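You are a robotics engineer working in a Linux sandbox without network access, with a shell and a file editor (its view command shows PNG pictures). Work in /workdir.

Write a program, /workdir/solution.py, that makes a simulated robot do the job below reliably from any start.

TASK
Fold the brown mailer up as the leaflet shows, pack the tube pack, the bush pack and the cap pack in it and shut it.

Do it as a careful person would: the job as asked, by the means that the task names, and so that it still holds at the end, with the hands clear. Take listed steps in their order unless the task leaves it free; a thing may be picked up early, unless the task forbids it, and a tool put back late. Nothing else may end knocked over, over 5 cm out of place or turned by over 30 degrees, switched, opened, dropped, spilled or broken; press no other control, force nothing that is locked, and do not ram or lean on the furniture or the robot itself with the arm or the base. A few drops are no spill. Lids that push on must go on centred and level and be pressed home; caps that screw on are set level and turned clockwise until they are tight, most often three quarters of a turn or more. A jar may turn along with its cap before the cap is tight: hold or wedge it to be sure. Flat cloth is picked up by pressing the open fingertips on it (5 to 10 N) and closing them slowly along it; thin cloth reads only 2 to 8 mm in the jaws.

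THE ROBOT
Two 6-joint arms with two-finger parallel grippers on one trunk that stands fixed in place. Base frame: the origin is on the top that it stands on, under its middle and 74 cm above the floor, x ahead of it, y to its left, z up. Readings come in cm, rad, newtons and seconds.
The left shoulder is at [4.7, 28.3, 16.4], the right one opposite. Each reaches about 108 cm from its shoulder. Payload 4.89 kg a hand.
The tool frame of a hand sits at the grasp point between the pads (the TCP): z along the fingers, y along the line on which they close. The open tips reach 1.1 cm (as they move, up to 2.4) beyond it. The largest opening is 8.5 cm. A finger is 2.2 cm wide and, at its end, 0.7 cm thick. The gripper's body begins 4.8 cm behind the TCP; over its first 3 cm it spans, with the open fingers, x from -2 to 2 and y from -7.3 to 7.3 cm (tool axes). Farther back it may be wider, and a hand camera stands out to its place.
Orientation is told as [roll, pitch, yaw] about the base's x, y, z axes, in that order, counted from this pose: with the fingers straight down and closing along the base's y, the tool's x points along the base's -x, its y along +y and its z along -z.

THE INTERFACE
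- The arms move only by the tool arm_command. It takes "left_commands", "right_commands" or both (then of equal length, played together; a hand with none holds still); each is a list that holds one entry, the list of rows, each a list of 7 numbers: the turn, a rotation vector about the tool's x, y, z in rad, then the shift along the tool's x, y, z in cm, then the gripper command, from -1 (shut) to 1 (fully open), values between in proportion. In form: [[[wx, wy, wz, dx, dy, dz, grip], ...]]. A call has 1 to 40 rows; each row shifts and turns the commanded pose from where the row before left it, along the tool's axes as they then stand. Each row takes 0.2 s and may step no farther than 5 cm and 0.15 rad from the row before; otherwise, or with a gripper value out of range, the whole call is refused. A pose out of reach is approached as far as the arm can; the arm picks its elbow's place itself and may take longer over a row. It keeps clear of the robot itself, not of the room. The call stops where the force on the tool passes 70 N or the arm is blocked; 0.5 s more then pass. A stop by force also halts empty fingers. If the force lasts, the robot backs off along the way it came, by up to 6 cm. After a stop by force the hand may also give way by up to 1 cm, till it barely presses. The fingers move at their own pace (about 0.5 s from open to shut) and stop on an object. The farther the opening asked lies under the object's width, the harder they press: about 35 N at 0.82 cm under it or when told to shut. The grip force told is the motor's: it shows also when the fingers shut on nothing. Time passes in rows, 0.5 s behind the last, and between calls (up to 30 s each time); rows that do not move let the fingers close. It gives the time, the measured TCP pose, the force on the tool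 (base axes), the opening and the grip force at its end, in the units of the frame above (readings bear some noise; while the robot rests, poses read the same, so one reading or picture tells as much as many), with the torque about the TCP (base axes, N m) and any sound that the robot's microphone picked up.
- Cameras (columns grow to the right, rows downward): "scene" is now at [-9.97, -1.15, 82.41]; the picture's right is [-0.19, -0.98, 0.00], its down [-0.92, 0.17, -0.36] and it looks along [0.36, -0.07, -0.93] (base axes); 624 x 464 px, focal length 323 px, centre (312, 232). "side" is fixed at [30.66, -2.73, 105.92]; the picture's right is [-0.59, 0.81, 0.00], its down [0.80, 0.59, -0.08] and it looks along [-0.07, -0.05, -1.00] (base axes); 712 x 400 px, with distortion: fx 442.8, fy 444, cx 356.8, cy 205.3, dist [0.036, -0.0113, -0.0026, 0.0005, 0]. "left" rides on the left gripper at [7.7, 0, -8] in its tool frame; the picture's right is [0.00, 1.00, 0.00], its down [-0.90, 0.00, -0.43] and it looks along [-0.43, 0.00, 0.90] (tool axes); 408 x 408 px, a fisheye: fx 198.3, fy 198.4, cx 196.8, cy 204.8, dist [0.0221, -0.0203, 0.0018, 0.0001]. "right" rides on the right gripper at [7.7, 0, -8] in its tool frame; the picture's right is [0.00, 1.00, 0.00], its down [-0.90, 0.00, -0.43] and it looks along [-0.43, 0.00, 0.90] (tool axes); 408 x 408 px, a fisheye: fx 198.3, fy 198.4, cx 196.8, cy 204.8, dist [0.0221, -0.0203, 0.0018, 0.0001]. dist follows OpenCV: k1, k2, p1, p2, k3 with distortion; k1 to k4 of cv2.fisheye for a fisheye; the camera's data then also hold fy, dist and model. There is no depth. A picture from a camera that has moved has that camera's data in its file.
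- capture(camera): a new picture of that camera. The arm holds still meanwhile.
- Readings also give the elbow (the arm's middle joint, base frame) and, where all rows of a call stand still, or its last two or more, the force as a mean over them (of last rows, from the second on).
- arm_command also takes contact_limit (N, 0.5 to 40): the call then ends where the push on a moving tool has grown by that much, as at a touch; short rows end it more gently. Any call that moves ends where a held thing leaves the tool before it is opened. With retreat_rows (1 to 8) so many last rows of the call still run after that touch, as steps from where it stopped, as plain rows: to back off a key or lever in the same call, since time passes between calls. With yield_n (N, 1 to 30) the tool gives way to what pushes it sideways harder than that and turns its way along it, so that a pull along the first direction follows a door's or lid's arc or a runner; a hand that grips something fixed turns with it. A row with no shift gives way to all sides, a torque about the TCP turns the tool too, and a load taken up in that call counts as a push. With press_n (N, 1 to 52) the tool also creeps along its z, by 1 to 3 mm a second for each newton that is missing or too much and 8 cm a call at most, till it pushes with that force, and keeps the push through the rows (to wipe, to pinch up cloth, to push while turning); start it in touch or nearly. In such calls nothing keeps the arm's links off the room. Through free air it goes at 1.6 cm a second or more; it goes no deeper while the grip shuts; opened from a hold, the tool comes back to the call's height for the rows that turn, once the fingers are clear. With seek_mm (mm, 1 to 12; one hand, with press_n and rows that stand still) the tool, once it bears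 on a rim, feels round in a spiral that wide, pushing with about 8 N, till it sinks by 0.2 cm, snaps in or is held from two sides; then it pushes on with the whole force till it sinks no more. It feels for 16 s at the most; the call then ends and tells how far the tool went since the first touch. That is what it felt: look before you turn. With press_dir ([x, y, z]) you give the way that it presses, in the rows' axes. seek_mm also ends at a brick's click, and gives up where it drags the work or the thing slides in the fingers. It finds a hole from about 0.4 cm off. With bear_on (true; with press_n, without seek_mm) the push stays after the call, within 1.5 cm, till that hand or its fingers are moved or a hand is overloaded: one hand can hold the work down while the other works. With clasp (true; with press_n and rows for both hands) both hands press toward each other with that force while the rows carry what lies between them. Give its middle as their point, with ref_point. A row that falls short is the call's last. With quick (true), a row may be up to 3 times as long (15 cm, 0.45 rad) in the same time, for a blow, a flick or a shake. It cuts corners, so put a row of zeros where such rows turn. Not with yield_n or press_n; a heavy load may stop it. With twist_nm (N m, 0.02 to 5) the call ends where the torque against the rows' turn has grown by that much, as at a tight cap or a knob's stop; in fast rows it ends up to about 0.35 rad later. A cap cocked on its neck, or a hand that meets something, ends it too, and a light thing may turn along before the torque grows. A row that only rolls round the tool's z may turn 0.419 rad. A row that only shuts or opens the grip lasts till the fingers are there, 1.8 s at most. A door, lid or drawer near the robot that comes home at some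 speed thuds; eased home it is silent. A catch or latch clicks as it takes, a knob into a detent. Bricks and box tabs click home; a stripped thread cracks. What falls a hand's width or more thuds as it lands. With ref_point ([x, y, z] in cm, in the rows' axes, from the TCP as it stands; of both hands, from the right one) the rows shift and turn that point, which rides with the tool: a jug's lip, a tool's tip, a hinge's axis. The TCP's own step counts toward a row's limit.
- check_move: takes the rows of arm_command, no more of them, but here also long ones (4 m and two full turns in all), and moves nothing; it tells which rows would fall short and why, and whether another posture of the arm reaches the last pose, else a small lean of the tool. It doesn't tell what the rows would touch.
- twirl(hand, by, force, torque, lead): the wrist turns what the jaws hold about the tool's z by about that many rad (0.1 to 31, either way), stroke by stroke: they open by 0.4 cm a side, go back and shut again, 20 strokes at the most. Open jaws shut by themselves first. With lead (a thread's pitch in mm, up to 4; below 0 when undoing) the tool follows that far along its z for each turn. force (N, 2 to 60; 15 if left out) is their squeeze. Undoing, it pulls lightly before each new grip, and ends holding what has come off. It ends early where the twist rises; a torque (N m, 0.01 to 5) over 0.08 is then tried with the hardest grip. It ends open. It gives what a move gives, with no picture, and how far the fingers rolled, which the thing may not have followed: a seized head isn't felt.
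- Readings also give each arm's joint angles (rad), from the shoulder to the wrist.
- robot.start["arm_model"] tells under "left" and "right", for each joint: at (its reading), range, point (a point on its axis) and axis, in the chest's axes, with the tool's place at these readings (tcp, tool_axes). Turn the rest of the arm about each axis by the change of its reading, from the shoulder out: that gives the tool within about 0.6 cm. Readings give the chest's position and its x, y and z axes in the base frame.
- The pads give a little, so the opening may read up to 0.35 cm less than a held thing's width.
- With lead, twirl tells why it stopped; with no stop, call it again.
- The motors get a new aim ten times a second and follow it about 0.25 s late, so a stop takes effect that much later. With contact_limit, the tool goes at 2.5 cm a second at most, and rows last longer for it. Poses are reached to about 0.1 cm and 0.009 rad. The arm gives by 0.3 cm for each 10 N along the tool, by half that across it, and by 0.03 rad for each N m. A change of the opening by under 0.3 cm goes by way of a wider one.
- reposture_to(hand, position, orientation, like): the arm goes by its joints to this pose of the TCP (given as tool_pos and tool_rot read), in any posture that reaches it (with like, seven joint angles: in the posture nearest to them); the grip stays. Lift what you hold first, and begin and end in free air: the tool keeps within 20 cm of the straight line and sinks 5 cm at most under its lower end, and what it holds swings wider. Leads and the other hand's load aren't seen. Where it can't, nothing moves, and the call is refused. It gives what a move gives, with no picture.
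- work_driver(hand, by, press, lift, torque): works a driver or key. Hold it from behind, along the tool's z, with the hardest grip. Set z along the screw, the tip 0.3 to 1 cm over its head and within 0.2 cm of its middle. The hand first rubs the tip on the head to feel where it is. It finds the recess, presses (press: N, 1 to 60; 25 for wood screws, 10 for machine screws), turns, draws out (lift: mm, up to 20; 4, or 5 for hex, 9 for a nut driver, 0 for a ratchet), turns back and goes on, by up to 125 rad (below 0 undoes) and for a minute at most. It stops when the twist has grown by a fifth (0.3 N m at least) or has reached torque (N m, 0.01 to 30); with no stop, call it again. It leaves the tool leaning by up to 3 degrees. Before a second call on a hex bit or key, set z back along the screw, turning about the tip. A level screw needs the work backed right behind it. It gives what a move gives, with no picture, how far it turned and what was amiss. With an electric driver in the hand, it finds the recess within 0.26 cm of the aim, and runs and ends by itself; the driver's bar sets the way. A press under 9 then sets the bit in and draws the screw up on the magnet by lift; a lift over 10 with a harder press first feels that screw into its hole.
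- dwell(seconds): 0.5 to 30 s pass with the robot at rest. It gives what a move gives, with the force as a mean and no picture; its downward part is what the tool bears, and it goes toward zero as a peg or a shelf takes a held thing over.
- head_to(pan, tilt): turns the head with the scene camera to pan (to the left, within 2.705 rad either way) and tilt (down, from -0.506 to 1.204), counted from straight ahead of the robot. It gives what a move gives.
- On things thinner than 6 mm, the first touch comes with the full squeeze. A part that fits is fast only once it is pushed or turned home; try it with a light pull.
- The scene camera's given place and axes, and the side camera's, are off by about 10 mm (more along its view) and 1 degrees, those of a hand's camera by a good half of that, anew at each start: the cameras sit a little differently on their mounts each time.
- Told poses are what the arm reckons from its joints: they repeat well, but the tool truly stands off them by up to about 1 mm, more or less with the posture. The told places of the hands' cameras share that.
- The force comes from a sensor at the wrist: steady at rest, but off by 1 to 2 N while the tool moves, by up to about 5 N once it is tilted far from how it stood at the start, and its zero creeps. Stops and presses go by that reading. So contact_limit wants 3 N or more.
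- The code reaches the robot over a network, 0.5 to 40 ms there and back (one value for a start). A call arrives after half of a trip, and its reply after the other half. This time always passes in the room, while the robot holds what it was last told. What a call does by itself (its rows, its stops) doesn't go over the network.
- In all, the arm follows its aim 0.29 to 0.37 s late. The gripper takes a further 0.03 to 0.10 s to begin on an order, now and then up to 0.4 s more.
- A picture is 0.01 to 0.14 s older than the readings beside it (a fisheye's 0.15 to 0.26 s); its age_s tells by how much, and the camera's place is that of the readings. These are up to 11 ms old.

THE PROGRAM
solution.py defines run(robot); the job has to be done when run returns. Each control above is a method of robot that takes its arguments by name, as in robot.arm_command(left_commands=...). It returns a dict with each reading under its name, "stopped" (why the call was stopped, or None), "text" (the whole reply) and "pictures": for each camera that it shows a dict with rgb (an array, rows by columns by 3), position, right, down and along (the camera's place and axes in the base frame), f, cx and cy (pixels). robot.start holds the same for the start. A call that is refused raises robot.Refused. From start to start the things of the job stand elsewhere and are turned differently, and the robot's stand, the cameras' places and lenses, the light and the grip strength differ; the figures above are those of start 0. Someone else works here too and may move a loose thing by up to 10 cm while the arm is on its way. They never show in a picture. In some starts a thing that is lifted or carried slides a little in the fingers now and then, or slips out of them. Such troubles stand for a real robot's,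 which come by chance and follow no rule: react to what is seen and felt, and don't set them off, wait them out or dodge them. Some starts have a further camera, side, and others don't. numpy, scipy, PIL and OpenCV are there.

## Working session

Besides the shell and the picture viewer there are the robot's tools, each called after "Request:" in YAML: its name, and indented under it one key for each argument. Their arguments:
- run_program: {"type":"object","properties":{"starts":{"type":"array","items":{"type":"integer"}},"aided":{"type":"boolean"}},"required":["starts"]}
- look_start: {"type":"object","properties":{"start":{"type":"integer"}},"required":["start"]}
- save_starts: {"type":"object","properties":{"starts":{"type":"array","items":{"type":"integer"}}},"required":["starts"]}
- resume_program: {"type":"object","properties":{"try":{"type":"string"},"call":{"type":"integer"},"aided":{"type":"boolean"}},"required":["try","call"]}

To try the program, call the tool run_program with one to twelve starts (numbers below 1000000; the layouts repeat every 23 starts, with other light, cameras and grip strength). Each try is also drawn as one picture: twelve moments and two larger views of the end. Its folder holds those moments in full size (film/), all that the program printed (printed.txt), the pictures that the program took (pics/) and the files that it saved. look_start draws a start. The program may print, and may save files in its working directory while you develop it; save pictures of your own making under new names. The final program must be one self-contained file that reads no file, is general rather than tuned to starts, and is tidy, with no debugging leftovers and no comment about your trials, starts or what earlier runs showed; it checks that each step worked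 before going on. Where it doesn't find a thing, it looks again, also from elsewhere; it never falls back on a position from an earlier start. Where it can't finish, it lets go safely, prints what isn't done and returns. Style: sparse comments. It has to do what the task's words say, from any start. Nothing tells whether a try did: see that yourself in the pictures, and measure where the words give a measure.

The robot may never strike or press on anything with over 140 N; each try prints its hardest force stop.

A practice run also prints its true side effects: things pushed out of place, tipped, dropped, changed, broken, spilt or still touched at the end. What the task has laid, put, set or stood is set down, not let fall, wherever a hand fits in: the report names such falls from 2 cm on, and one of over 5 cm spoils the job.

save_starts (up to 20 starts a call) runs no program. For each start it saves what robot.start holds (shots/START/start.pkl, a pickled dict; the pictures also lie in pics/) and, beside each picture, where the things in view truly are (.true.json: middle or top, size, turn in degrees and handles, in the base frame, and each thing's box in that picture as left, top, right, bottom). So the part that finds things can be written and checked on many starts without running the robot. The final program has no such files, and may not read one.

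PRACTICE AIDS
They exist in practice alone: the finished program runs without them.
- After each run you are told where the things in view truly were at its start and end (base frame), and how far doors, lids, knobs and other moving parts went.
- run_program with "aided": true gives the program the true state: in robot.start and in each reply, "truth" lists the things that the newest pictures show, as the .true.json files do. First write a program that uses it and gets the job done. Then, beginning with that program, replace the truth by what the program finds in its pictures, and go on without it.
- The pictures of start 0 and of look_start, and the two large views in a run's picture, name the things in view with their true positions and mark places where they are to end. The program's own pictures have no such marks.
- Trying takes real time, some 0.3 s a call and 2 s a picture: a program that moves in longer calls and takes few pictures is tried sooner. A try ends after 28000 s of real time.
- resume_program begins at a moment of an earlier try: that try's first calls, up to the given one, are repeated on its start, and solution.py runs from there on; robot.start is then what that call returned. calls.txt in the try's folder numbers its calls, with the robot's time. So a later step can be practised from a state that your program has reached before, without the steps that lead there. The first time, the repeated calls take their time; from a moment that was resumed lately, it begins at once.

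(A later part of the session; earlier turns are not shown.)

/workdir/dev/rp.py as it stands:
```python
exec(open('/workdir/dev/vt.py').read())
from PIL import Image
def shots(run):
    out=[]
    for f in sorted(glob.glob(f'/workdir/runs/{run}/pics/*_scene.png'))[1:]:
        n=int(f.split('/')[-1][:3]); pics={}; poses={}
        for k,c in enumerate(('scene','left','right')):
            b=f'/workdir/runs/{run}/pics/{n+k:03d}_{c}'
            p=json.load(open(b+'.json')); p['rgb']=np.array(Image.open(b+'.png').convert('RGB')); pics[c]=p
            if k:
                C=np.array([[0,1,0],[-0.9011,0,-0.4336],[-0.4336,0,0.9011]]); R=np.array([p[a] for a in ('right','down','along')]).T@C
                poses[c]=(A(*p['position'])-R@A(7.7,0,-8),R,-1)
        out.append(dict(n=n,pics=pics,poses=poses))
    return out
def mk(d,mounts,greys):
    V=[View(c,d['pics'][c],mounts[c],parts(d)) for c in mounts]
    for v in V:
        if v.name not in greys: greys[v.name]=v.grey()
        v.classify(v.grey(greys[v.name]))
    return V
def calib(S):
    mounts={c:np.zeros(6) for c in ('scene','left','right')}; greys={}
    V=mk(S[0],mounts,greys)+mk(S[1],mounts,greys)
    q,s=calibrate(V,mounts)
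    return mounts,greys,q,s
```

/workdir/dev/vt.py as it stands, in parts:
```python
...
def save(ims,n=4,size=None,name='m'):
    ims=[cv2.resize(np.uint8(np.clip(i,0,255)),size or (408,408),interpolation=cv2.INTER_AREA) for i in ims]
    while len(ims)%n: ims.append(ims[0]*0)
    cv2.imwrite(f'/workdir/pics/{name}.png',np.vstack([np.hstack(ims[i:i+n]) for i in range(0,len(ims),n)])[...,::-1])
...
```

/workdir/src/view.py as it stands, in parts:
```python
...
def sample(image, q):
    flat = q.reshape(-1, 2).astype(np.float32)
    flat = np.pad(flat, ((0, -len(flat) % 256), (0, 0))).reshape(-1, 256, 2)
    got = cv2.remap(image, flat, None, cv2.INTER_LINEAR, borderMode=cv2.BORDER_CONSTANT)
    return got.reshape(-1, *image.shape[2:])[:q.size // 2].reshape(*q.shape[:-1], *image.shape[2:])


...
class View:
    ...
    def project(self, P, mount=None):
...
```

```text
truly, at the end (base frame, cm): brown mailer middle [17.8, -0.2, 0.2], turned 90.0 degrees; tube pack middle [13.8, -0.7, 1.2], turned -90.0 degrees; brown mailer inside top [17.4, -0.2, 0.3], turned 90.0 degrees; bush pack middle [19.0, 4.0, 1.2], turned -89.0 degrees; cap pack middle [19.1, -4.8, 1.2], turned 88.0 degrees; brown mailer left wall top middle [17.8, -10.2, 6.7], turned to 88.5 degrees (shut 90.0, open 0.0); brown mailer right wall top middle [17.8, 9.8, 6.7], turned to 85.6 degrees (shut 90.0, open 0.0); brown mailer left front ear middle [21.4, -10.2, 3.5], turned to 89.5 degrees (shut 90.0, open 0.0); brown mailer right front ear middle [21.4, 9.8, 3.5], turned to 89.5 degrees (shut 90.0, open 0.0); brown mailer left outer wall middle [17.8, -10.5, 3.4], turned to 89.6 degrees (shut 90.0, open 0.0); brown mailer left lid wing middle [17.8, -9.4, 4.1], turned to 89.0 degrees (shut 90.0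, open 0.0); brown mailer right outer wall middle [17.8, 10.2, 3.4], turned to 89.6 degrees (shut 90.0, open 0.0); brown mailer left inner wall middle [17.8, -9.8, 3.5], turned to 90.9 degrees (shut 90.0, open 0.0); brown mailer right lid wing middle [17.8, 9.1, 4.1], turned to 88.8 degrees (shut 90.0, open 0.0); brown mailer right inner wall middle [17.8, 9.5, 3.5], turned to 94.0 degrees (shut 90.0, open 0.0); brown mailer left back ear middle [14.6, -10.2, 3.2], turned to 89.5 degrees (shut 90.0, open 0.0)
truly, parts that move: brown mailer left front ear turns from 90 (shut) to 0 (open) degrees: -0 at the start, -24.8 to 147.8 on the way, 89.5 at the end; brown mailer left inner wall turns from 90 (shut) to 0 (open) degrees: 0 at the start, 0 to 142.7 on the way, 90.9 at the end; brown mailer left wall top turns from 90 (shut) to 0 (open) degrees: 0 at the start, -0.4 to 90.9 on the way, 88.5 at the end; brown mailer right front ear turns from 90 (shut) to 0 (open) degrees: -0 at the start, -24.8 to 149.3 on the way, 89.5 at the end; brown mailer front wall turns from 90 (shut) to 0 (open) degrees: 0 at the start, -17.7 to 147.1 on the way, 84.2 at the end; brown mailer left outer wall turns from 90 (shut) to 0 (open) degrees: -0 at the start, -1.8 to 90.5 on the way, 89.6 at the end; brown mailer left back ear turns from 90 (shut) to 0 (open) degrees: 0 at the start, -0.3 to 130.7 on the way, 89.5 at the end; brown mailer right outer wall turns from 90 (shut) to 0 (open) degrees: -0 at the start, -0 to 90.5 on the way, 89.6 at the end

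start 2010: the program ran to its end; ended at 785 s after 474 calls; force stops 0; side effects: none; picture: runs/092_start2010/film.png
truly, at the start (base frame, cm): brown mailer middle [20.9, 6.8, 0.2], turned -125.0 degrees; tube pack middle [25.8, 37.5, 0.9], turned -92.0 degrees; brown mailer inside top [21.2, 6.5, 0.3], turned -125.0 degrees; bush pack middle [9.9, -20.8, 0.9], turned -33.0 degrees; cap pack middle [17.2, -33.4, 0.9], turned 121.0 degrees; leaflet middle [55.8, 9.5, 13.3], turned -75.0 degrees; supply carton middle [63.5, -41.0, 5.0], turned -94.0 degrees; brown mailer tuck flap middle [42.8, -8.7, 0.2], turned to -0.0 degrees (shut 90.0, open 0.0); brown mailer left inner wall middle [32.9, 23.7, 0.2], turned to 0.0 degrees (shut 90.0, open 0.0); brown mailer left lid wing middle [42.5, 5.7, 0.2], turned to 0.0 degrees (shut 90.0, open 0.0); brown mailer left back ear middle [35.6, 11.9, 0.2], turned to 0.0 degrees (shut 90.0, open 0.0); brown mailer left wall top middle [30.8, 20.8, 0.2], turned to 0.0 degrees (shut 90.0, open 0.0); brown mailer left outer wall middle [28.8, 17.9, 0.2], turned to -0.0 degrees (shut 90.0, open 0.0); brown mailer lid middle [35.7, -3.7, 0.2], turned to -0.0 degrees (shut 90.0, open 0.0); brown mailer right lid wing middle [29.0, -13.2, 0.2], turned to 0.0 degrees (shut 90.0, open 0.0)
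truly, at the end (base frame, cm): brown mailer middle [18.1, -0.2, 0.2], turned 89.0 degrees; tube pack middle [14.1, -0.1, 1.2], turned -91.0 degrees; brown mailer inside top [17.7, -0.2, 0.3], turned 89.0 degrees; bush pack middle [18.9, 4.0, 1.2], turned -88.0 degrees; cap pack middle [19.2, -4.4, 1.2], turned 88.0 degrees; leaflet middle [56.2, 9.6, 13.3], turned -76.0 degrees; brown mailer left wall top middle [17.9, -10.2, 6.7], turned to 87.5 degrees (shut 90.0, open 0.0); brown mailer right wall top middle [18.3, 9.8, 6.7], turned to 82.6 degrees (shut 90.0, open 0.0); brown mailer left front ear middle [21.5, -10.3, 3.5], turned to 89.5 degrees (shut 90.0, open 0.0); brown mailer right front ear middle [21.9, 9.8, 3.5], turned to 89.5 degrees (shut 90.0, open 0.0); supply carton middle [63.5, -41.0, 5.0], turned -94.0 degrees; brown mailer left outer wall middle [17.9, -10.6, 3.4], turned to 89.6 degrees (shut 90.0, open 0.0); brown mailer right outer wall middle [18.3, 10.2, 3.4], turned to 89.6 degrees (shut 90.0, open 0.0); brown mailer left lid wing middle [17.7, -9.4, 4.1], turned to 89.0 degrees (shut 90.0, open 0.0); brown mailer right lid wing middle [17.9, 9.0, 4.1], turned to 89.0 degrees (shut 90.0, open 0.0); brown mailer right inner wall middle [18.3, 9.4, 3.5], turned to 96.8 degrees (shut 90.0, open 0.0)
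truly, parts that move: brown mailer tuck flap turns from 90 (shut) to 0 (open) degrees: -0 at the start, -0 to 106.7 on the way, 86.4 at the end; brown mailer left inner wall turns from 90 (shut) to 0 (open) degrees: 0 at the start, 0 to 144.2 on the way, 91.8 at the end; brown mailer left lid wing turns from 90 (shut) to 0 (open) degrees: 0 at the start, 0 to 99.5 on the way, 89 at the end; brown mailer left back ear turns from 90 (shut) to 0 (open) degrees: 0 at the start, 0 to 129.6 on the way, 89.5 at the end; brown mailer left wall top turns from 90 (shut) to 0 (open) degrees: 0 at the start, -4.8 to 90 on the way, 87.5 at the end; brown mailer left outer wall turns from 90 (shut) to 0 (open) degrees: -0 at the start, -1.9 to 90.5 on the way, 89.6 at the end; brown mailer lid turns from 90 (shut) to 0 (open) degrees: -0 at the start, -0.5 to 92.6 on the way, 92.6 at the end; brown mailer right lid wing turns from 90 (shut) to 0 (open) degrees: 0 at the start, 0 to 95.5 on the way, 89 at the end

start 2011: the program ran to its end; ended at 707 s after 394 calls; force stops 0; side effects: none; picture: runs/092_start2011/film.png
truly, at the start (base frame, cm): brown mailer middle [15.6, -1.0, 0.2], turned 70.0 degrees; tube pack middle [0.4, -27.2, 0.9], turned 123.0 degrees; brown mailer inside top [15.2, -0.9, 0.3], turned 70.0 degrees; bush pack middle [20.8, 31.3, 0.9], turned -6.0 degrees; cap pack middle [0.2, 29.1, 0.9], turned 9.0 degrees; brown mailer right front ear middle [28.4, 7.7, 0.2], turned to -0.0 degrees (shut 90.0, open 0.0); brown mailer front wall middle [24.2, -4.2, 0.2], turned to 0.0 degrees (shut 90.0, open 0.0); brown mailer right outer wall middle [20.3, 11.7, 0.2], turned to -0.0 degrees (shut 90.0, open 0.0); brown mailer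 right wall top middle [21.6, 15.1, 0.2], turned to 0.0 degrees (shut 90.0, open 0.0); brown mailer right inner wall middle [22.8, 18.4, 0.2], turned to 0.0 degrees (shut 90.0, open 0.0)
truly, at the end (base frame, cm): brown mailer middle [17.7, -0.1, 0.2], turned 92.0 degrees; tube pack middle [13.7, -0.3, 1.2], turned -88.0 degrees; brown mailer inside top [17.3, -0.1, 0.3], turned 92.0 degrees; bush pack middle [18.3, 4.0, 1.2], turned 94.0 degrees; cap pack middle [19.0, -4.4, 1.2], turned 90.0 degrees; brown mailer left wall top middle [18.1, -10.1, 6.7], turned to 89.5 degrees (shut 90.0, open 0.0); brown mailer left front ear middle [21.7, -10.0, 3.5], turned to 89.5 degrees (shut 90.0, open 0.0); brown mailer right wall top middle [17.3, 9.9, 6.7], turned to 86.8 degrees (shut 90.0, open 0.0); brown mailer right front ear middle [20.9, 10.0, 3.5], turned to 89.5 degrees (shut 90.0, open 0.0); brown mailer left outer wall middle [18.1, -10.5, 3.4], turned to 89.6 degrees (shut 90.0, open 0.0); brown mailer left lid wing middle [18.1, -9.4, 4.2], turned to 88.8 degrees (shut 90.0, open 0.0); brown mailer left inner wall middle [18.1, -9.8, 3.5], turned to 90.1 degrees (shut 90.0, open 0.0); brown mailer right lid wing middle [17.4, 9.1, 4.2], turned to 89.0 degrees (shut 90.0, open 0.0); brown mailer right outer wall middle [17.3, 10.2, 3.4], turned to 89.6 degrees (shut 90.0, open 0.0); brown mailer right inner wall middle [17.3, 9.5, 3.5], turned to 92.6 degrees (shut 90.0, open 0.0); brown mailer left back ear middle [14.9, -10.3, 3.2], turned to 89.5 degrees (shut 90.0, open 0.0)
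truly, parts that move: brown mailer right front ear turns from 90 (shut) to 0 (open) degrees: -0 at the start, -23.9 to 148.8 on the way, 89.5 at the end; brown mailer front wall turns from 90 (shut) to 0 (open) degrees: 0 at the start, -17.5 to 146.8 on the way, 84.3 at the end; brown mailer right outer wall turns from 90 (shut) to 0 (open) degrees: -0 at the start, -1.7 to 90.6 on the way, 89.6 at the end; brown mailer right wall top turns from 90 (shut) to 0 (open) degrees: 0 at the start, -0.1 to 93 on the way, 86.8 at the end; brown mailer right inner wall turns from 90 (shut) to 0 (open) degrees: 0 at the start, 0 to 144.1 on the way, 92.6 at the end; brown mailer left front ear turns from 90 (shut) to 0 (open) degrees: -0 at the start, -23.9 to 150.2 on the way, 89.5 at the end; brown mailer right back ear turns from 90 (shut) to 0 (open) degrees: 0 at the start, -0.3 to 129.6 on the way, 89.5 at the end; brown mailer left outer wall turns from 90 (shut) to 0 (open) degrees: -0 at the start, -0 to 90.4 on the way, 89.6 at the end
```

```bash
cd /workdir; cp solution.py solution_092.py; for f in core see view job; do cp src/$f.py src/${f}_092.py.bak; done; cat > dev/inside.py <<'E'
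import sys,glob
from PIL import Image, ImageDraw
ds=sorted(glob.glob('runs/%s_*'%sys.argv[1]))
W=Image.new('RGB',(4*400,3*330))
for i,d in enumerate(ds):
    L=sorted(glob.glob(d+'/pics/*_left.png')); sc=Image.open(sorted(glob.glob(d+'/pics/*_scene.png'))[-1]).convert('RGB')
    w,h=sc.size; x,y=i%4*400,i//4*330
    W.paste(Image.open(L[-4]).convert('RGB').resize((200,200)),(x,y)); W.paste(Image.open(L[-1]).convert('RGB').resize((200,200)),(x+200,y))
    W.paste(sc.crop((w//2-130,h//2-45,w//2+130,h//2+90)).resize((250,130),Image.LANCZOS),(x+75,y+200))
    ImageDraw.Draw(W).text((x+4,y+204),d[-4:],fill='yellow')
W.save('pics/ends.png')
E
python3 dev/inside.py 092; cat runs/092_*/printed.txt; ls runs/092_start2010/pics | grep scene.png | tr '\n' ' '
```

```text
000_scene.png 004_scene.png 009_scene.png 018_scene.png 033_scene.png 039_scene.png 047_scene.png 064_scene.png 070_scene.png 078_scene.png 093_scene.png 099_scene.png 105_scene.png 118_scene.png 123_scene.png 133_scene.png 142_scene.png 147_scene.png 159_scene.png 164_scene.png 182_scene.png 187_scene.png 192_scene.png 201_scene.png 209_scene.png 218_scene.png 224_scene.png 229_scene.png 237_scene.png 246_scene.png 259_scene.png 267_scene.png 273_scene.png 278_scene.png 284_scene.png 301_scene.png 306_scene.png 318_scene.png 326_scene.png 342_scene.png 350_scene.png 365_scene.png 374_scene.png 381_scene.png 396_scene.png 403_scene.png 416_scene.png 421_scene.png 428_scene.png 443_scene.png 449_scene.png 456_scene.png 465_scene.png 470_scene.png 476_scene.png 486_scene.png 499_scene.png 
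```

View /workdir/pics/ends.png

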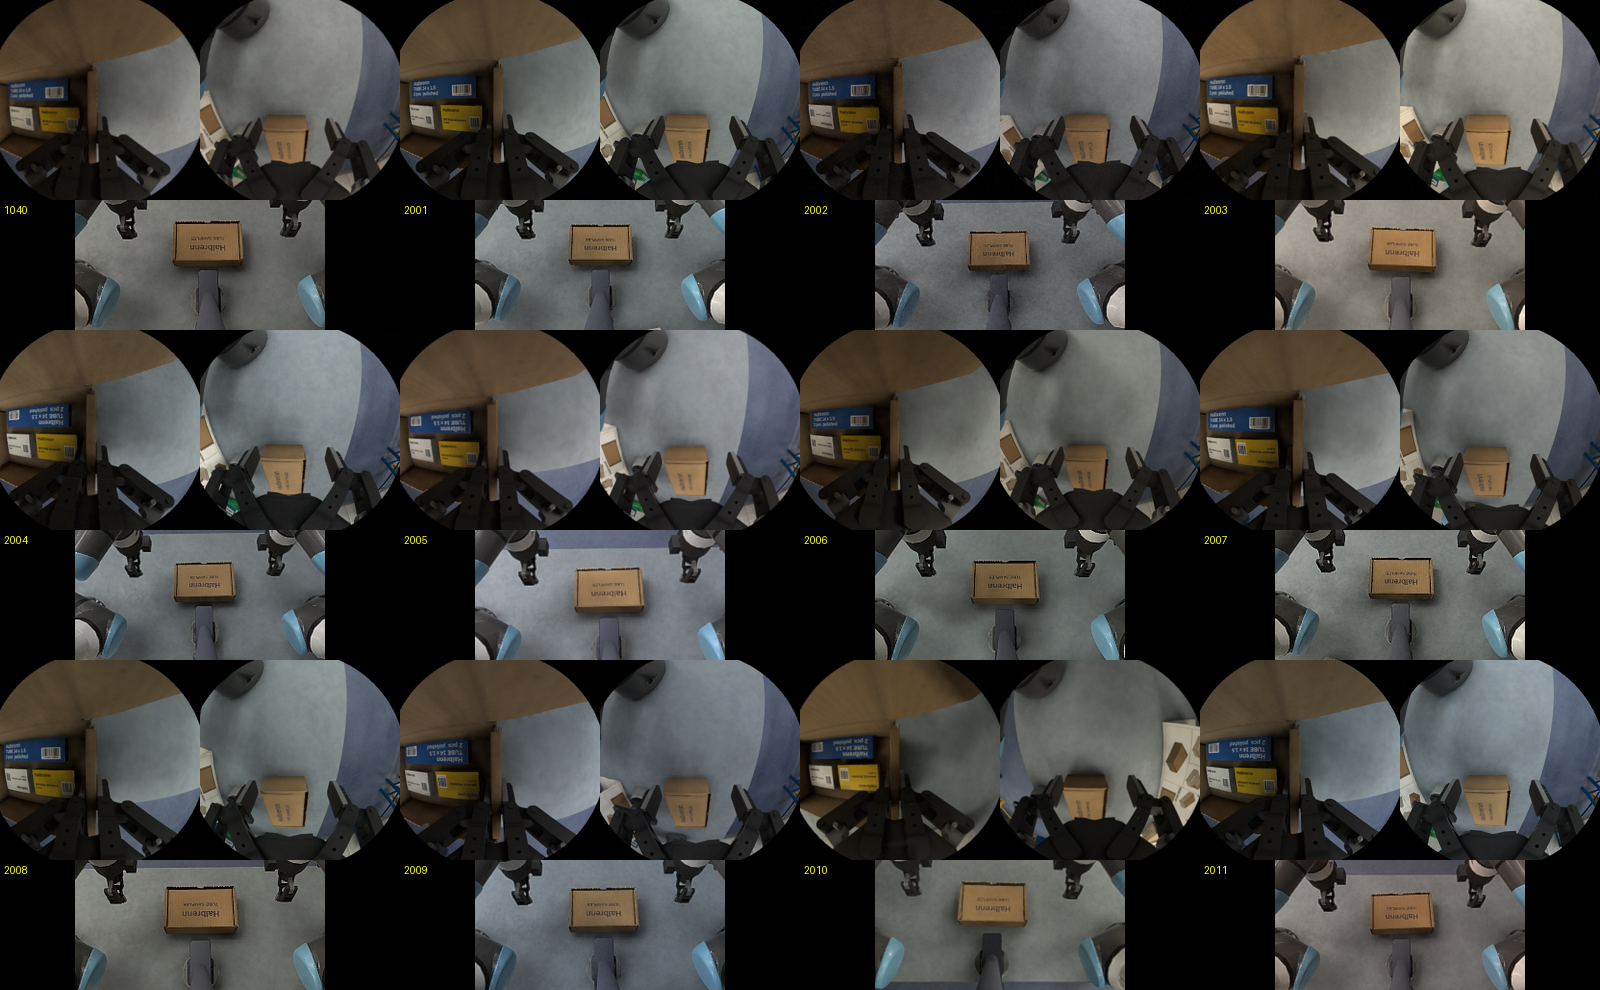

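```bash
cd /workdir; cat > dev/k35.py <<'E'
import glob,sys,numpy as np,cv2
for run in sys.argv[1:]:
    fs=sorted(glob.glob(f'runs/{run}/pics/*_scene.png'))[1:]
    G=[cv2.imread(f,0).astype(np.float32) for f in fs]
    ref=G[-1]; out=[]
    boxes=[(x,y) for x in range(215,335,15) for y in range(85,150,15)]
    for f,g in zip(fs,G):
        d=[]
        for x,y in boxes:
            t=ref[y:y+16,x:x+16]
            if t.std()<25: continue
            r=cv2.matchTemplate(g[y-4:y+20,x-4:x+20],t,cv2.TM_CCOEFF_NORMED); _,m,_,(i,j)=cv2.minMaxLoc(r)
            if m>0.85 and 0<i<8 and 0<j<8:
                sub=lambda a,b,c:(a-c)/(2*(a-2*b+c))
                d.append((i-4+sub(*r[j,i-1:i+2]),j-4+sub(*r[j-1:j+2,i])))
        out.append('%s:%s'%(f[-13:-10],'%.1f,%.1f'%tuple(np.median(d,0)) if len(d)>1 else '-'))
    print(run,' '.join(out))
E
python3 dev/k35.py 092_start2010 073_start1021
```

```text
092_start2010 004:0.5,0.9 009:0.5,1.0 018:0.4,0.9 033:0.6,1.0 039:0.5,1.0 047:0.5,1.0 064:0.5,1.0 070:0.5,1.0 078:0.5,1.0 093:0.5,1.0 099:0.5,1.0 105:0.5,1.0 118:0.5,0.9 123:0.5,1.0 133:-0.0,-0.0 142:-0.0,0.0 147:-0.0,-0.0 159:-0.0,0.0 164:0.0,-0.0 182:-0.0,0.0 187:-0.0,-0.0 192:-0.0,0.0 201:-0.0,0.0 209:-0.0,0.0 218:-0.0,0.0 224:-0.0,0.0 229:0.0,0.0 237:0.0,0.0 246:0.0,0.0 259:0.0,0.0 267:0.0,0.0 273:-0.0,-0.0 278:-0.0,0.0 284:-0.0,0.0 301:-0.0,-0.0 306:-0.0,0.0 318:-0.0,0.0 326:-0.0,0.0 342:-0.0,-0.0 350:-0.0,0.0 365:-0.0,0.0 374:-0.0,0.0 381:-0.0,0.0 396:-0.0,0.0 403:-0.0,0.0 416:0.0,0.0 421:-0.0,0.0 428:-0.0,0.0 443:-0.0,0.0 449:-0.0,0.0 456:-0.0,0.0 465:-0.0,0.0 470:-0.0,0.0 476:-0.0,0.0 486:-0.0,0.0 499:-0.0,-0.0
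073_start1021 005:0.4,0.8 010:0.4,0.8 019:0.4,0.9 034:0.4,0.9 040:0.4,0.8 048:0.4,0.8 060:0.4,0.8 066:0.4,0.8 076:0.4,0.8 093:0.2,0.8 100:0.4,0.8 108:0.4,0.9 122:0.4,0.8 127:0.4,0.8 132:0.4,0.8 144:0.4,0.9 149:0.4,0.9 159:0.0,-0.0 168:0.0,0.0 173:-0.0,-0.0 185:-0.0,0.0 190:0.0,-0.0 208:-0.0,-0.0 213:-0.0,-0.0 218:0.0,0.0 226:-0.0,0.0 234:-0.0,0.0 243:0.0,0.0 249:0.0,-0.0 254:0.0,0.0 262:0.0,0.0 270:0.0,0.0 282:0.0,0.0 290:0.0,0.0 296:-0.0,-0.0 301:-0.0,-0.0 307:-0.0,0.0 325:-0.0,-0.0 330:0.0,-0.0 342:0.0,-0.0 350:-0.0,-0.0 366:-0.0,-0.0 374:-0.0,0.0 389:0.0,0.0 398:-0.2,0.0 405:-0.0,-0.0 420:-0.0,0.0 427:0.0,-0.0 442:-0.0,0.0 448:-0.0,-0.0 455:-0.0,-0.0 463:-0.0,-0.0 468:-0.0,-0.0 474:0.0,-0.0 483:0.0,0.0 496:0.0,-0.0
```

```bash
cd /workdir; python3 - <<'E'
from PIL import Image
fs=[('092_start2010',n,c) for n in (118,123,133) for c in 'slr']+[('073_start1021',n,c) for n in (149,159) for c in 'slr']
W=Image.new('RGB',(5*330,3*330))
for i,(r,n,c) in enumerate(fs):
    k='slr'.index(c); im=Image.open(f'runs/{r}/pics/{n+k:03d}_{("scene","left","right")[k]}.png').convert('RGB')
    if k==0: im=im.crop((170,60,430,320))
    W.paste(im.resize((330,330),Image.LANCZOS),(i//3*330,k*330))
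W.save('pics/m.png')
E
sed -n '100,122p' runs/092_start2010/calls.txt; for n in 124 125 134 135; do cat runs/092_start2010/pics/${n}_*.json | cut -c1-150; echo; done
```

```text
100 139.8 s dwell
101 139.8 s capture
102 140.0 s capture
103 140.0 s capture
104 144.1 s arm_command
105 145.1 s dwell
106 145.2 s capture
107 145.3 s capture
108 145.4 s capture
109 146.9 s arm_command
110 148.9 s arm_command
111 157.6 s arm_command
112 162.2 s arm_command
113 164.2 s arm_command
114 165.2 s dwell
115 165.2 s capture
116 165.4 s capture
117 165.5 s capture
118 173.2 s arm_command
119 179.7 s dwell
120 180.7 s arm_command
121 185.8 s arm_command
122 186.8 s dwell
{"position": [26.18, 27.25, 17.57], "right": [0.5772, 0.8166, -0.0052], "down": [0.7377, -0.5188, 0.432], "along": [0.35, -0.2532, -0.9019], "f": 198.

{"position": [50.2, -30.0, 48.13], "right": [-0.0017, 1.0, -0.0052], "down": [0.9025, 0.0037, 0.4307], "along": [0.4307, -0.0039, -0.9025], "f": 198.3

{"position": [33.31, -20.19, 18.16], "right": [0.0011, -1.0, -0.0014], "down": [-0.9034, -0.0016, 0.4287], "along": [-0.4287, 0.0008, -0.9034], "f": 1

{"position": [50.19, -30.0, 48.12], "right": [-0.0017, 1.0, -0.0052], "down": [0.9025, 0.0036, 0.4307], "along": [0.4307, -0.0039, -0.9025], "f": 198.
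```

View /workdir/pics/m.png

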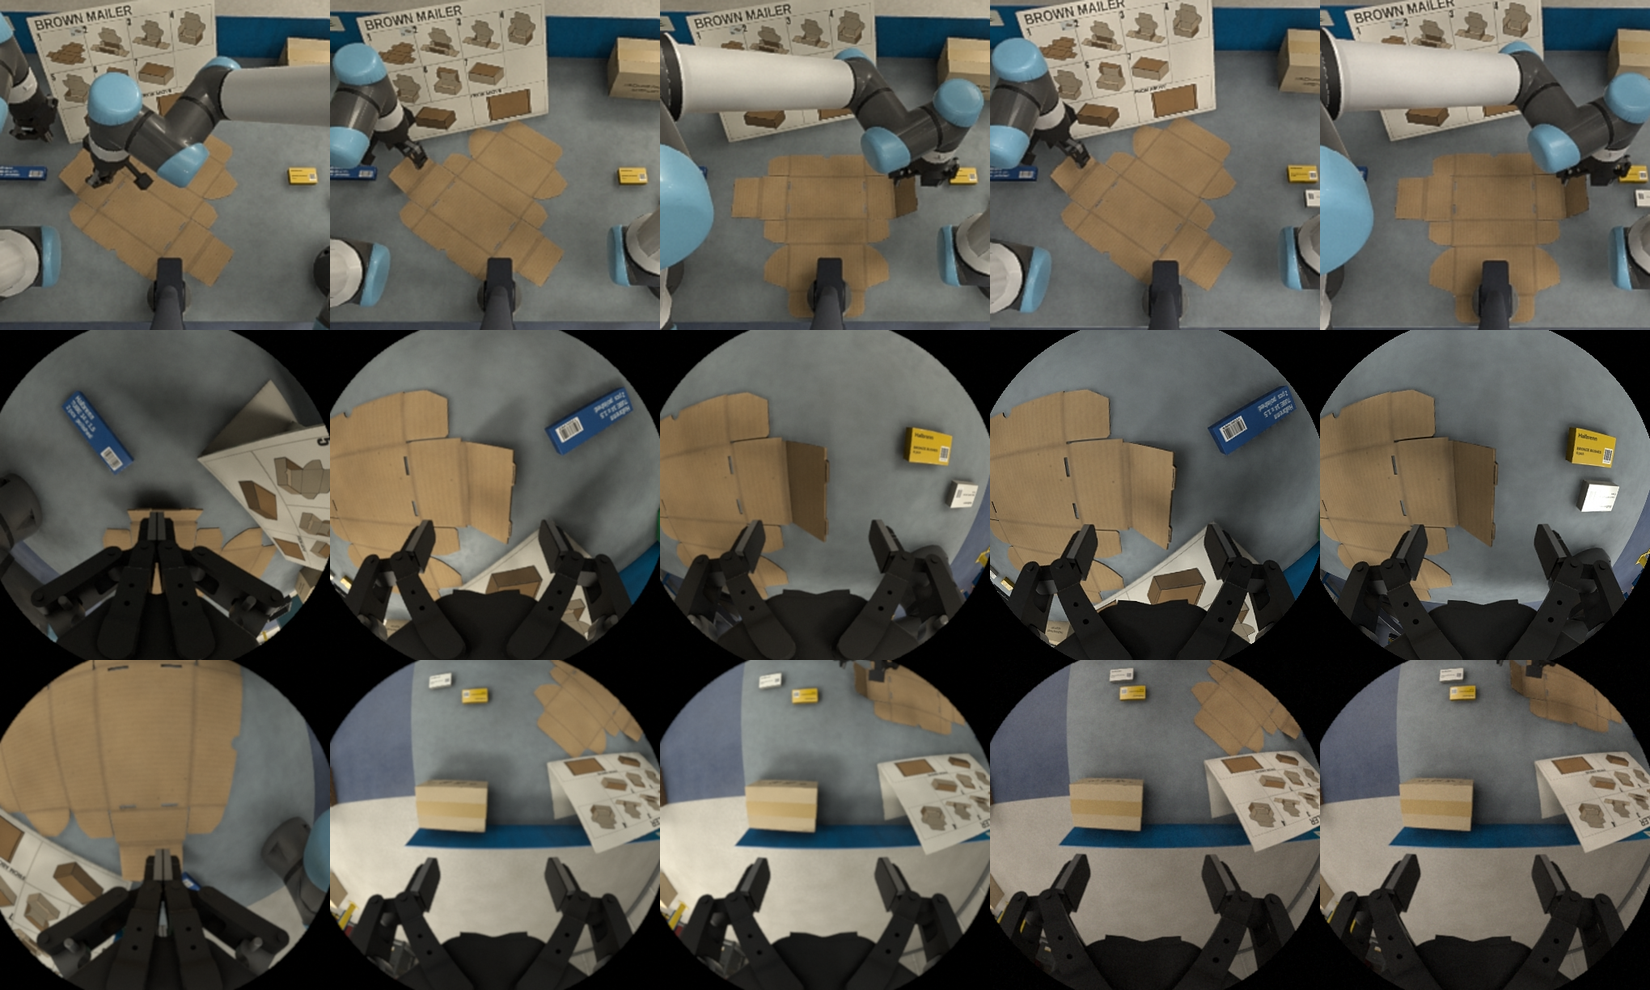

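```bash
cd /workdir; cat > dev/k36.py <<'E'
exec(open('/workdir/dev/rp.py').read())
S=shots('092_start2010'); mounts,greys,q,s=calib(S); print(q,s)
ims=[]
for d in S:
    if d['n'] in (4,123):
        V=mk(d,mounts,greys)
        x,y=np.meshgrid(np.arange(55,5,-0.1),np.arange(40,-25,-0.1),indexing='ij'); P=np.stack([x,y,0*x],-1)
        for v in V[:2]:
            im=sample(v.rgb,v.project(P)).copy()
            for k in range(0,500,50): im[k,::3]=(255,0,0)
            for k in range(0,650,50): im[::3,k]=(255,0,0)
            ims.append(im)
save(ims,2,(650,500))
E
python3 dev/k36.py
```

```text
0.9136650962859907 {'x': np.float64(20.922823513868096), 'y': np.float64(6.660111593000183), 'yaw': np.float64(-125.32482609315609)}
```

View /workdir/pics/m.png

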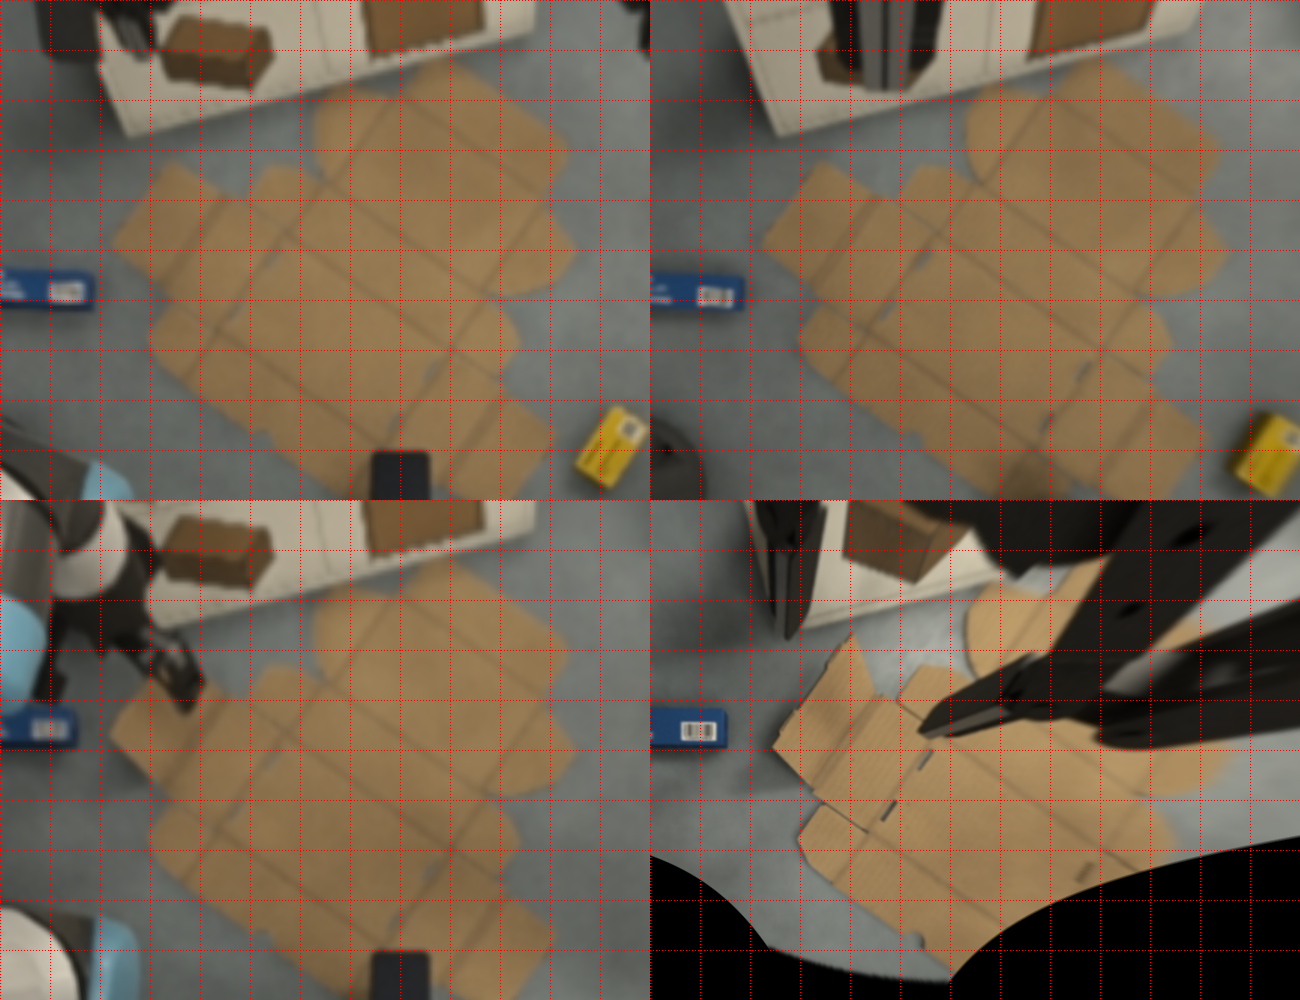

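```bash
cd /workdir && cmp solution.py solution_092.py && echo same && wc -l solution.py && cat dev/inside.py
```

```text
same
1688 solution.py
import sys,glob
from PIL import Image, ImageDraw
ds=sorted(glob.glob('runs/%s_*'%sys.argv[1]))
W=Image.new('RGB',(4*400,3*330))
for i,d in enumerate(ds):
    L=sorted(glob.glob(d+'/pics/*_left.png')); sc=Image.open(sorted(glob.glob(d+'/pics/*_scene.png'))[-1]).convert('RGB')
    w,h=sc.size; x,y=i%4*400,i//4*330
    W.paste(Image.open(L[-4]).convert('RGB').resize((200,200)),(x,y)); W.paste(Image.open(L[-1]).convert('RGB').resize((200,200)),(x+200,y))
    W.paste(sc.crop((w//2-130,h//2-45,w//2+130,h//2+90)).resize((250,130),Image.LANCZOS),(x+75,y+200))
    ImageDraw.Draw(W).text((x+4,y+204),d[-4:],fill='yellow')
W.save('pics/ends.png')
```

Request:
run_program:
  starts: [2012,2013,2014,2015,2016,2017,2018,2019,2020,2021,2022,2023]
  aided: false

```text
start 2012: the program ran to its end; ended at 680 s after 381 calls; force stops 0; side effects: none; picture: runs/093_start2012/film.png
truly, at the start (base frame, cm): brown mailer middle [22.5, 7.4, 0.2], turned 106.0 degrees; tube pack middle [19.4, -41.3, 0.9], turned -107.0 degrees; brown mailer inside top [22.1, 7.3, 0.3], turned 106.0 degrees; bush pack middle [29.8, 40.9, 0.9], turned 144.0 degrees; cap pack middle [29.5, 30.4, 0.9], turned 43.0 degrees; brown mailer left front ear middle [34.7, -2.1, 0.2], turned to -0.0 degrees (shut 90.0, open 0.0); brown mailer front wall middle [31.3, 10.0, 0.2], turned to 0.0 degrees (shut 90.0, open 0.0); brown mailer left outer wall middle [26.3, -5.6, 0.2], turned to -0.0 degrees (shut 90.0, open 0.0); brown mailer left wall top middle [27.3, -9.1, 0.2], turned to 0.0 degrees (shut 90.0, open 0.0); brown mailer left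 inner wall middle [28.3, -12.4, 0.2], turned to 0.0 degrees (shut 90.0, open 0.0); brown mailer right front ear middle [27.6, 22.1, 0.2], turned to -0.0 degrees (shut 90.0, open 0.0); brown mailer left back ear middle [17.4, -7.2, 0.2], turned to 0.0 degrees (shut 90.0, open 0.0)
truly, at the end (base frame, cm): brown mailer middle [17.6, -0.1, 0.2], turned 90.0 degrees; tube pack middle [13.6, -0.2, 1.2], turned 90.0 degrees; brown mailer inside top [17.2, -0.1, 0.3], turned 90.0 degrees; bush pack middle [18.3, 4.5, 1.2], turned -89.0 degrees; cap pack middle [18.8, -4.2, 1.2], turned -92.0 degrees; brown mailer left wall top middle [17.6, -10.1, 6.7], turned to 89.9 degrees (shut 90.0, open 0.0); brown mailer right wall top middle [17.6, 10.0, 6.7], turned to 87.3 degrees (shut 90.0, open 0.0); brown mailer left front ear middle [21.1, -10.1, 3.5], turned to 89.5 degrees (shut 90.0, open 0.0); brown mailer right front ear middle [21.2, 10.0, 3.5], turned to 89.5 degrees (shut 90.0, open 0.0); brown mailer left lid wing middle [17.6, -9.3, 4.2], turned to 89.0 degrees (shut 90.0, open 0.0); brown mailer left outer wall middle [17.6, -10.4, 3.4], turned to 89.6 degrees (shut 90.0, open 0.0); brown mailer right outer wall middle [17.6, 10.3, 3.4], turned to 89.6 degrees (shut 90.0, open 0.0); brown mailer right lid wing middle [17.6, 9.2, 4.2], turned to 88.9 degrees (shut 90.0, open 0.0); brown mailer left inner wall middle [17.6, -9.7, 3.5], turned to 89.5 degrees (shut 90.0, open 0.0); brown mailer right inner wall middle [17.6, 9.6, 3.5], turned to 92.2 degrees (shut 90.0, open 0.0); brown mailer left back ear middle [14.4, -10.1, 3.2], turned to 89.5 degrees (shut 90.0, open 0.0)
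truly, parts that move: brown mailer left front ear turns from 90 (shut) to 0 (open) degrees: -0 at the start, -25.5 to 147.5 on the way, 89.5 at the end; brown mailer front wall turns from 90 (shut) to 0 (open) degrees: 0 at the start, -17.8 to 147.3 on the way, 84.3 at the end; brown mailer left outer wall turns from 90 (shut) to 0 (open) degrees: -0 at the start, -2.3 to 90.4 on the way, 89.6 at the end; brown mailer left wall top turns from 90 (shut) to 0 (open) degrees: 0 at the start, -0.3 to 92 on the way, 89.9 at the end; brown mailer left inner wall turns from 90 (shut) to 0 (open) degrees: 0 at the start, 0 to 142.7 on the way, 89.5 at the end; brown mailer right front ear turns from 90 (shut) to 0 (open) degrees: -0 at the start, -25.5 to 150.5 on the way, 89.5 at the end; brown mailer left back ear turns from 90 (shut) to 0 (open) degrees: 0 at the start, -0.4 to 131.9 on the way, 89.5 at the end; brown mailer right outer wall turns from 90 (shut) to 0 (open) degrees: -0 at the start, -0.2 to 90.6 on the way, 89.6 at the end

start 2013: the program ran to its end; ended at 636 s after 360 calls; force stops 0; side effects: none; picture: runs/093_start2013/film.png
truly, at the start (base frame, cm): brown mailer middle [20.1, 1.7, 0.2], turned 72.0 degrees; tube pack middle [33.9, -45.3, 0.9], turned 163.0 degrees; brown mailer inside top [19.7, 1.8, 0.3], turned 72.0 degrees; bush pack middle [24.3, 42.7, 0.9], turned 61.0 degrees; cap pack middle [34.8, 29.3, 0.9], turned -31.0 degrees; brown mailer front wall middle [28.8, -1.2, 0.2], turned to 0.0 degrees (shut 90.0, open 0.0); brown mailer right front ear middle [32.6, 10.8, 0.2], turned to -0.0 degrees (shut 90.0, open 0.0)
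truly, at the end (base frame, cm): brown mailer middle [17.7, 0.0, 0.2], turned 90.0 degrees; tube pack middle [13.7, 0.5, 1.2], turned -90.0 degrees; brown mailer inside top [17.3, 0.0, 0.3], turned 90.0 degrees; bush pack middle [19.0, -4.0, 1.2], turned 90.0 degrees; cap pack middle [18.9, 4.2, 1.2], turned 92.0 degrees; brown mailer left wall top middle [17.6, -10.1, 6.7], turned to 88.3 degrees (shut 90.0, open 0.0); brown mailer right wall top middle [17.7, 10.0, 6.7], turned to 85.2 degrees (shut 90.0, open 0.0); brown mailer left front ear middle [21.2, -10.1, 3.5], turned to 89.5 degrees (shut 90.0, open 0.0); brown mailer right front ear middle [21.3, 9.9, 3.5], turned to 89.5 degrees (shut 90.0, open 0.0); brown mailer left outer wall middle [17.6, -10.4, 3.4], turned to 89.6 degrees (shut 90.0, open 0.0); brown mailer right outer wall middle [17.7, 10.3, 3.4], turned to 89.6 degrees (shut 90.0, open 0.0); brown mailer left lid wing middle [17.6, -9.3, 4.1], turned to 88.9 degrees (shut 90.0, open 0.0); brown mailer right lid wing middle [17.7, 9.2, 4.1], turned to 89.0 degrees (shut 90.0, open 0.0); brown mailer left inner wall middle [17.6, -9.7, 3.5], turned to 91.2 degrees (shut 90.0, open 0.0); brown mailer right inner wall middle [17.7, 9.6, 3.5], turned to 94.3 degrees (shut 90.0, open 0.0); brown mailer left back ear middle [14.4, -10.0, 3.2], turned to 89.5 degrees (shut 90.0, open 0.0)
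truly, parts that move: brown mailer front wall turns from 90 (shut) to 0 (open) degrees: 0 at the start, -16.2 to 147.1 on the way, 84.1 at the end; brown mailer right front ear turns from 90 (shut) to 0 (open) degrees: -0 at the start, -24.8 to 149.9 on the way, 89.5 at the end; brown mailer right wall top turns from 90 (shut) to 0 (open) degrees: 0 at the start, -0.1 to 91.5 on the way, 85.2 at the end; brown mailer right inner wall turns from 90 (shut) to 0 (open) degrees: 0 at the start, 0 to 143.2 on the way, 94.3 at the end; brown mailer right outer wall turns from 90 (shut) to 0 (open) degrees: -0 at the start, -0.2 to 90.5 on the way, 89.6 at the end; brown mailer left front ear turns from 90 (shut) to 0 (open) degrees: -0 at the start, -24.8 to 149.7 on the way, 89.5 at the end; brown mailer right back ear turns from 90 (shut) to 0 (open) degrees: 0 at the start, 0 to 129.1 on the way, 89.5 at the end; brown mailer left outer wall turns from 90 (shut) to 0 (open) degrees: -0 at the start, -1.6 to 91 on the way, 89.6 at the end

start 2014: the program ran to its end; ended at 637 s after 368 calls; force stops 0; side effects: none; picture: runs/093_start2014/film.png
truly, at the start (base frame, cm): brown mailer middle [18.1, 5.8, 0.2], turned 67.0 degrees; tube pack middle [29.0, -27.2, 0.9], turned 142.0 degrees; brown mailer inside top [17.7, 5.9, 0.3], turned 67.0 degrees; bush pack middle [23.3, 35.8, 0.9], turned -3.0 degrees; cap pack middle [33.0, 43.0, 0.9], turned -87.0 degrees; brown mailer right front ear middle [31.3, 13.9, 0.2], turned to -0.0 degrees (shut 90.0, open 0.0); brown mailer front wall middle [26.5, 2.2, 0.2], turned to 0.0 degrees (shut 90.0, open 0.0); brown mailer right outer wall middle [23.4, 18.3, 0.2], turned to -0.0 degrees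 (shut 90.0, open 0.0); brown mailer right wall top middle [24.8, 21.6, 0.2], turned to 0.0 degrees (shut 90.0, open 0.0); brown mailer right inner wall middle [26.2, 24.9, 0.2], turned to 0.0 degrees (shut 90.0, open 0.0); brown mailer left front ear middle [21.5, -9.3, 0.2], turned to -0.0 degrees (shut 90.0, open 0.0); brown mailer right back ear middle [14.7, 20.9, 0.2], turned to 0.0 degrees (shut 90.0, open 0.0)
truly, at the end (base frame, cm): brown mailer middle [17.8, -0.1, 0.2], turned 91.0 degrees; tube pack middle [13.8, -0.1, 1.2], turned 91.0 degrees; brown mailer inside top [17.4, -0.1, 0.3], turned 91.0 degrees; bush pack middle [18.4, 4.7, 1.2], turned 92.0 degrees; cap pack middle [19.0, -4.2, 1.2], turned -91.0 degrees; brown mailer left wall top middle [17.9, -10.1, 6.7], turned to 88.1 degrees (shut 90.0, open 0.0); brown mailer right wall top middle [17.6, 9.9, 6.7], turned to 84.0 degrees (shut 90.0, open 0.0); brown mailer left front ear middle [21.5, -10.0, 3.5], turned to 89.6 degrees (shut 90.0, open 0.0); brown mailer right front ear middle [21.2, 10.0, 3.5], turned to 89.5 degrees (shut 90.0, open 0.0); brown mailer left outer wall middle [17.9, -10.4, 3.4], turned to 89.6 degrees (shut 90.0, open 0.0); brown mailer left lid wing middle [17.9, -9.3, 4.2], turned to 89.0 degrees (shut 90.0, open 0.0); brown mailer right outer wall middle [17.6, 10.3, 3.4], turned to 89.6 degrees (shut 90.0, open 0.0); brown mailer left inner wall middle [17.9, -9.7, 3.5], turned to 91.3 degrees (shut 90.0, open 0.0); brown mailer right lid wing middle [17.6, 9.2, 4.2], turned to 89.0 degrees (shut 90.0, open 0.0); brown mailer right inner wall middle [17.6, 9.6, 3.5], turned to 95.4 degrees (shut 90.0, open 0.0); brown mailer left back ear middle [14.7, -10.1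, 3.2], turned to 89.5 degrees (shut 90.0, open 0.0)
truly, parts that move: brown mailer right front ear turns from 90 (shut) to 0 (open) degrees: -0 at the start, -25.6 to 149.8 on the way, 89.5 at the end; brown mailer front wall turns from 90 (shut) to 0 (open) degrees: 0 at the start, -17.7 to 147.4 on the way, 84.1 at the end; brown mailer right outer wall turns from 90 (shut) to 0 (open) degrees: -0 at the start, -1.8 to 90.5 on the way, 89.6 at the end; brown mailer right wall top turns from 90 (shut) to 0 (open) degrees: 0 at the start, -0.1 to 89.3 on the way, 84 at the end; brown mailer right inner wall turns from 90 (shut) to 0 (open) degrees: 0 at the start, 0 to 142.6 on the way, 95.4 at the end; brown mailer left front ear turns from 90 (shut) to 0 (open) degrees: -0 at the start, -25.6 to 151.5 on the way, 89.6 at the end; brown mailer right back ear turns from 90 (shut) to 0 (open) degrees: 0 at the start, -0.3 to 128.4 on the way, 89.5 at the end; brown mailer left wall top turns from 90 (shut) to 0 (open) degrees: 0 at the start, -0.3 to 90.7 on the way, 88.1 at the end

start 2015: the program ran to its end; ended at 679 s after 393 calls; force stops 0; side effects: none; picture: runs/093_start2015/film.png
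truly, at the start (base frame, cm): brown mailer middle [28.3, -0.1, 0.2], turned 112.0 degrees; tube pack middle [20.3, -38.3, 0.9], turned -66.0 degrees; brown mailer inside top [28.0, -0.3, 0.3], turned 112.0 degrees; bush pack middle [33.7, 33.8, 0.9], turned -144.0 degrees; cap pack middle [9.0, 24.4, 0.9], turned -53.0 degrees; brown mailer left front ear middle [41.4, -8.5, 0.2], turned to -0.0 degrees (shut 90.0, open 0.0); brown mailer left inner wall middle [36.0, -19.4, 0.2], turned to 0.0 degrees (shut 90.0, open 0.0); brown mailer left wall top middle [34.7, -16.1, 0.2], turned to 0.0 degrees (shut 90.0, open 0.0); brown mailer left outer wall middle [33.3, -12.8, 0.2], turned to -0.0 degrees (shut 90.0, open 0.0); brown mailer front wall middle [36.8, 3.2, 0.2], turned to 0.0 degrees (shut 90.0, open 0.0); brown mailer left back ear middle [24.6, -15.2, 0.2], turned to 0.0 degrees (shut 90.0, open 0.0)
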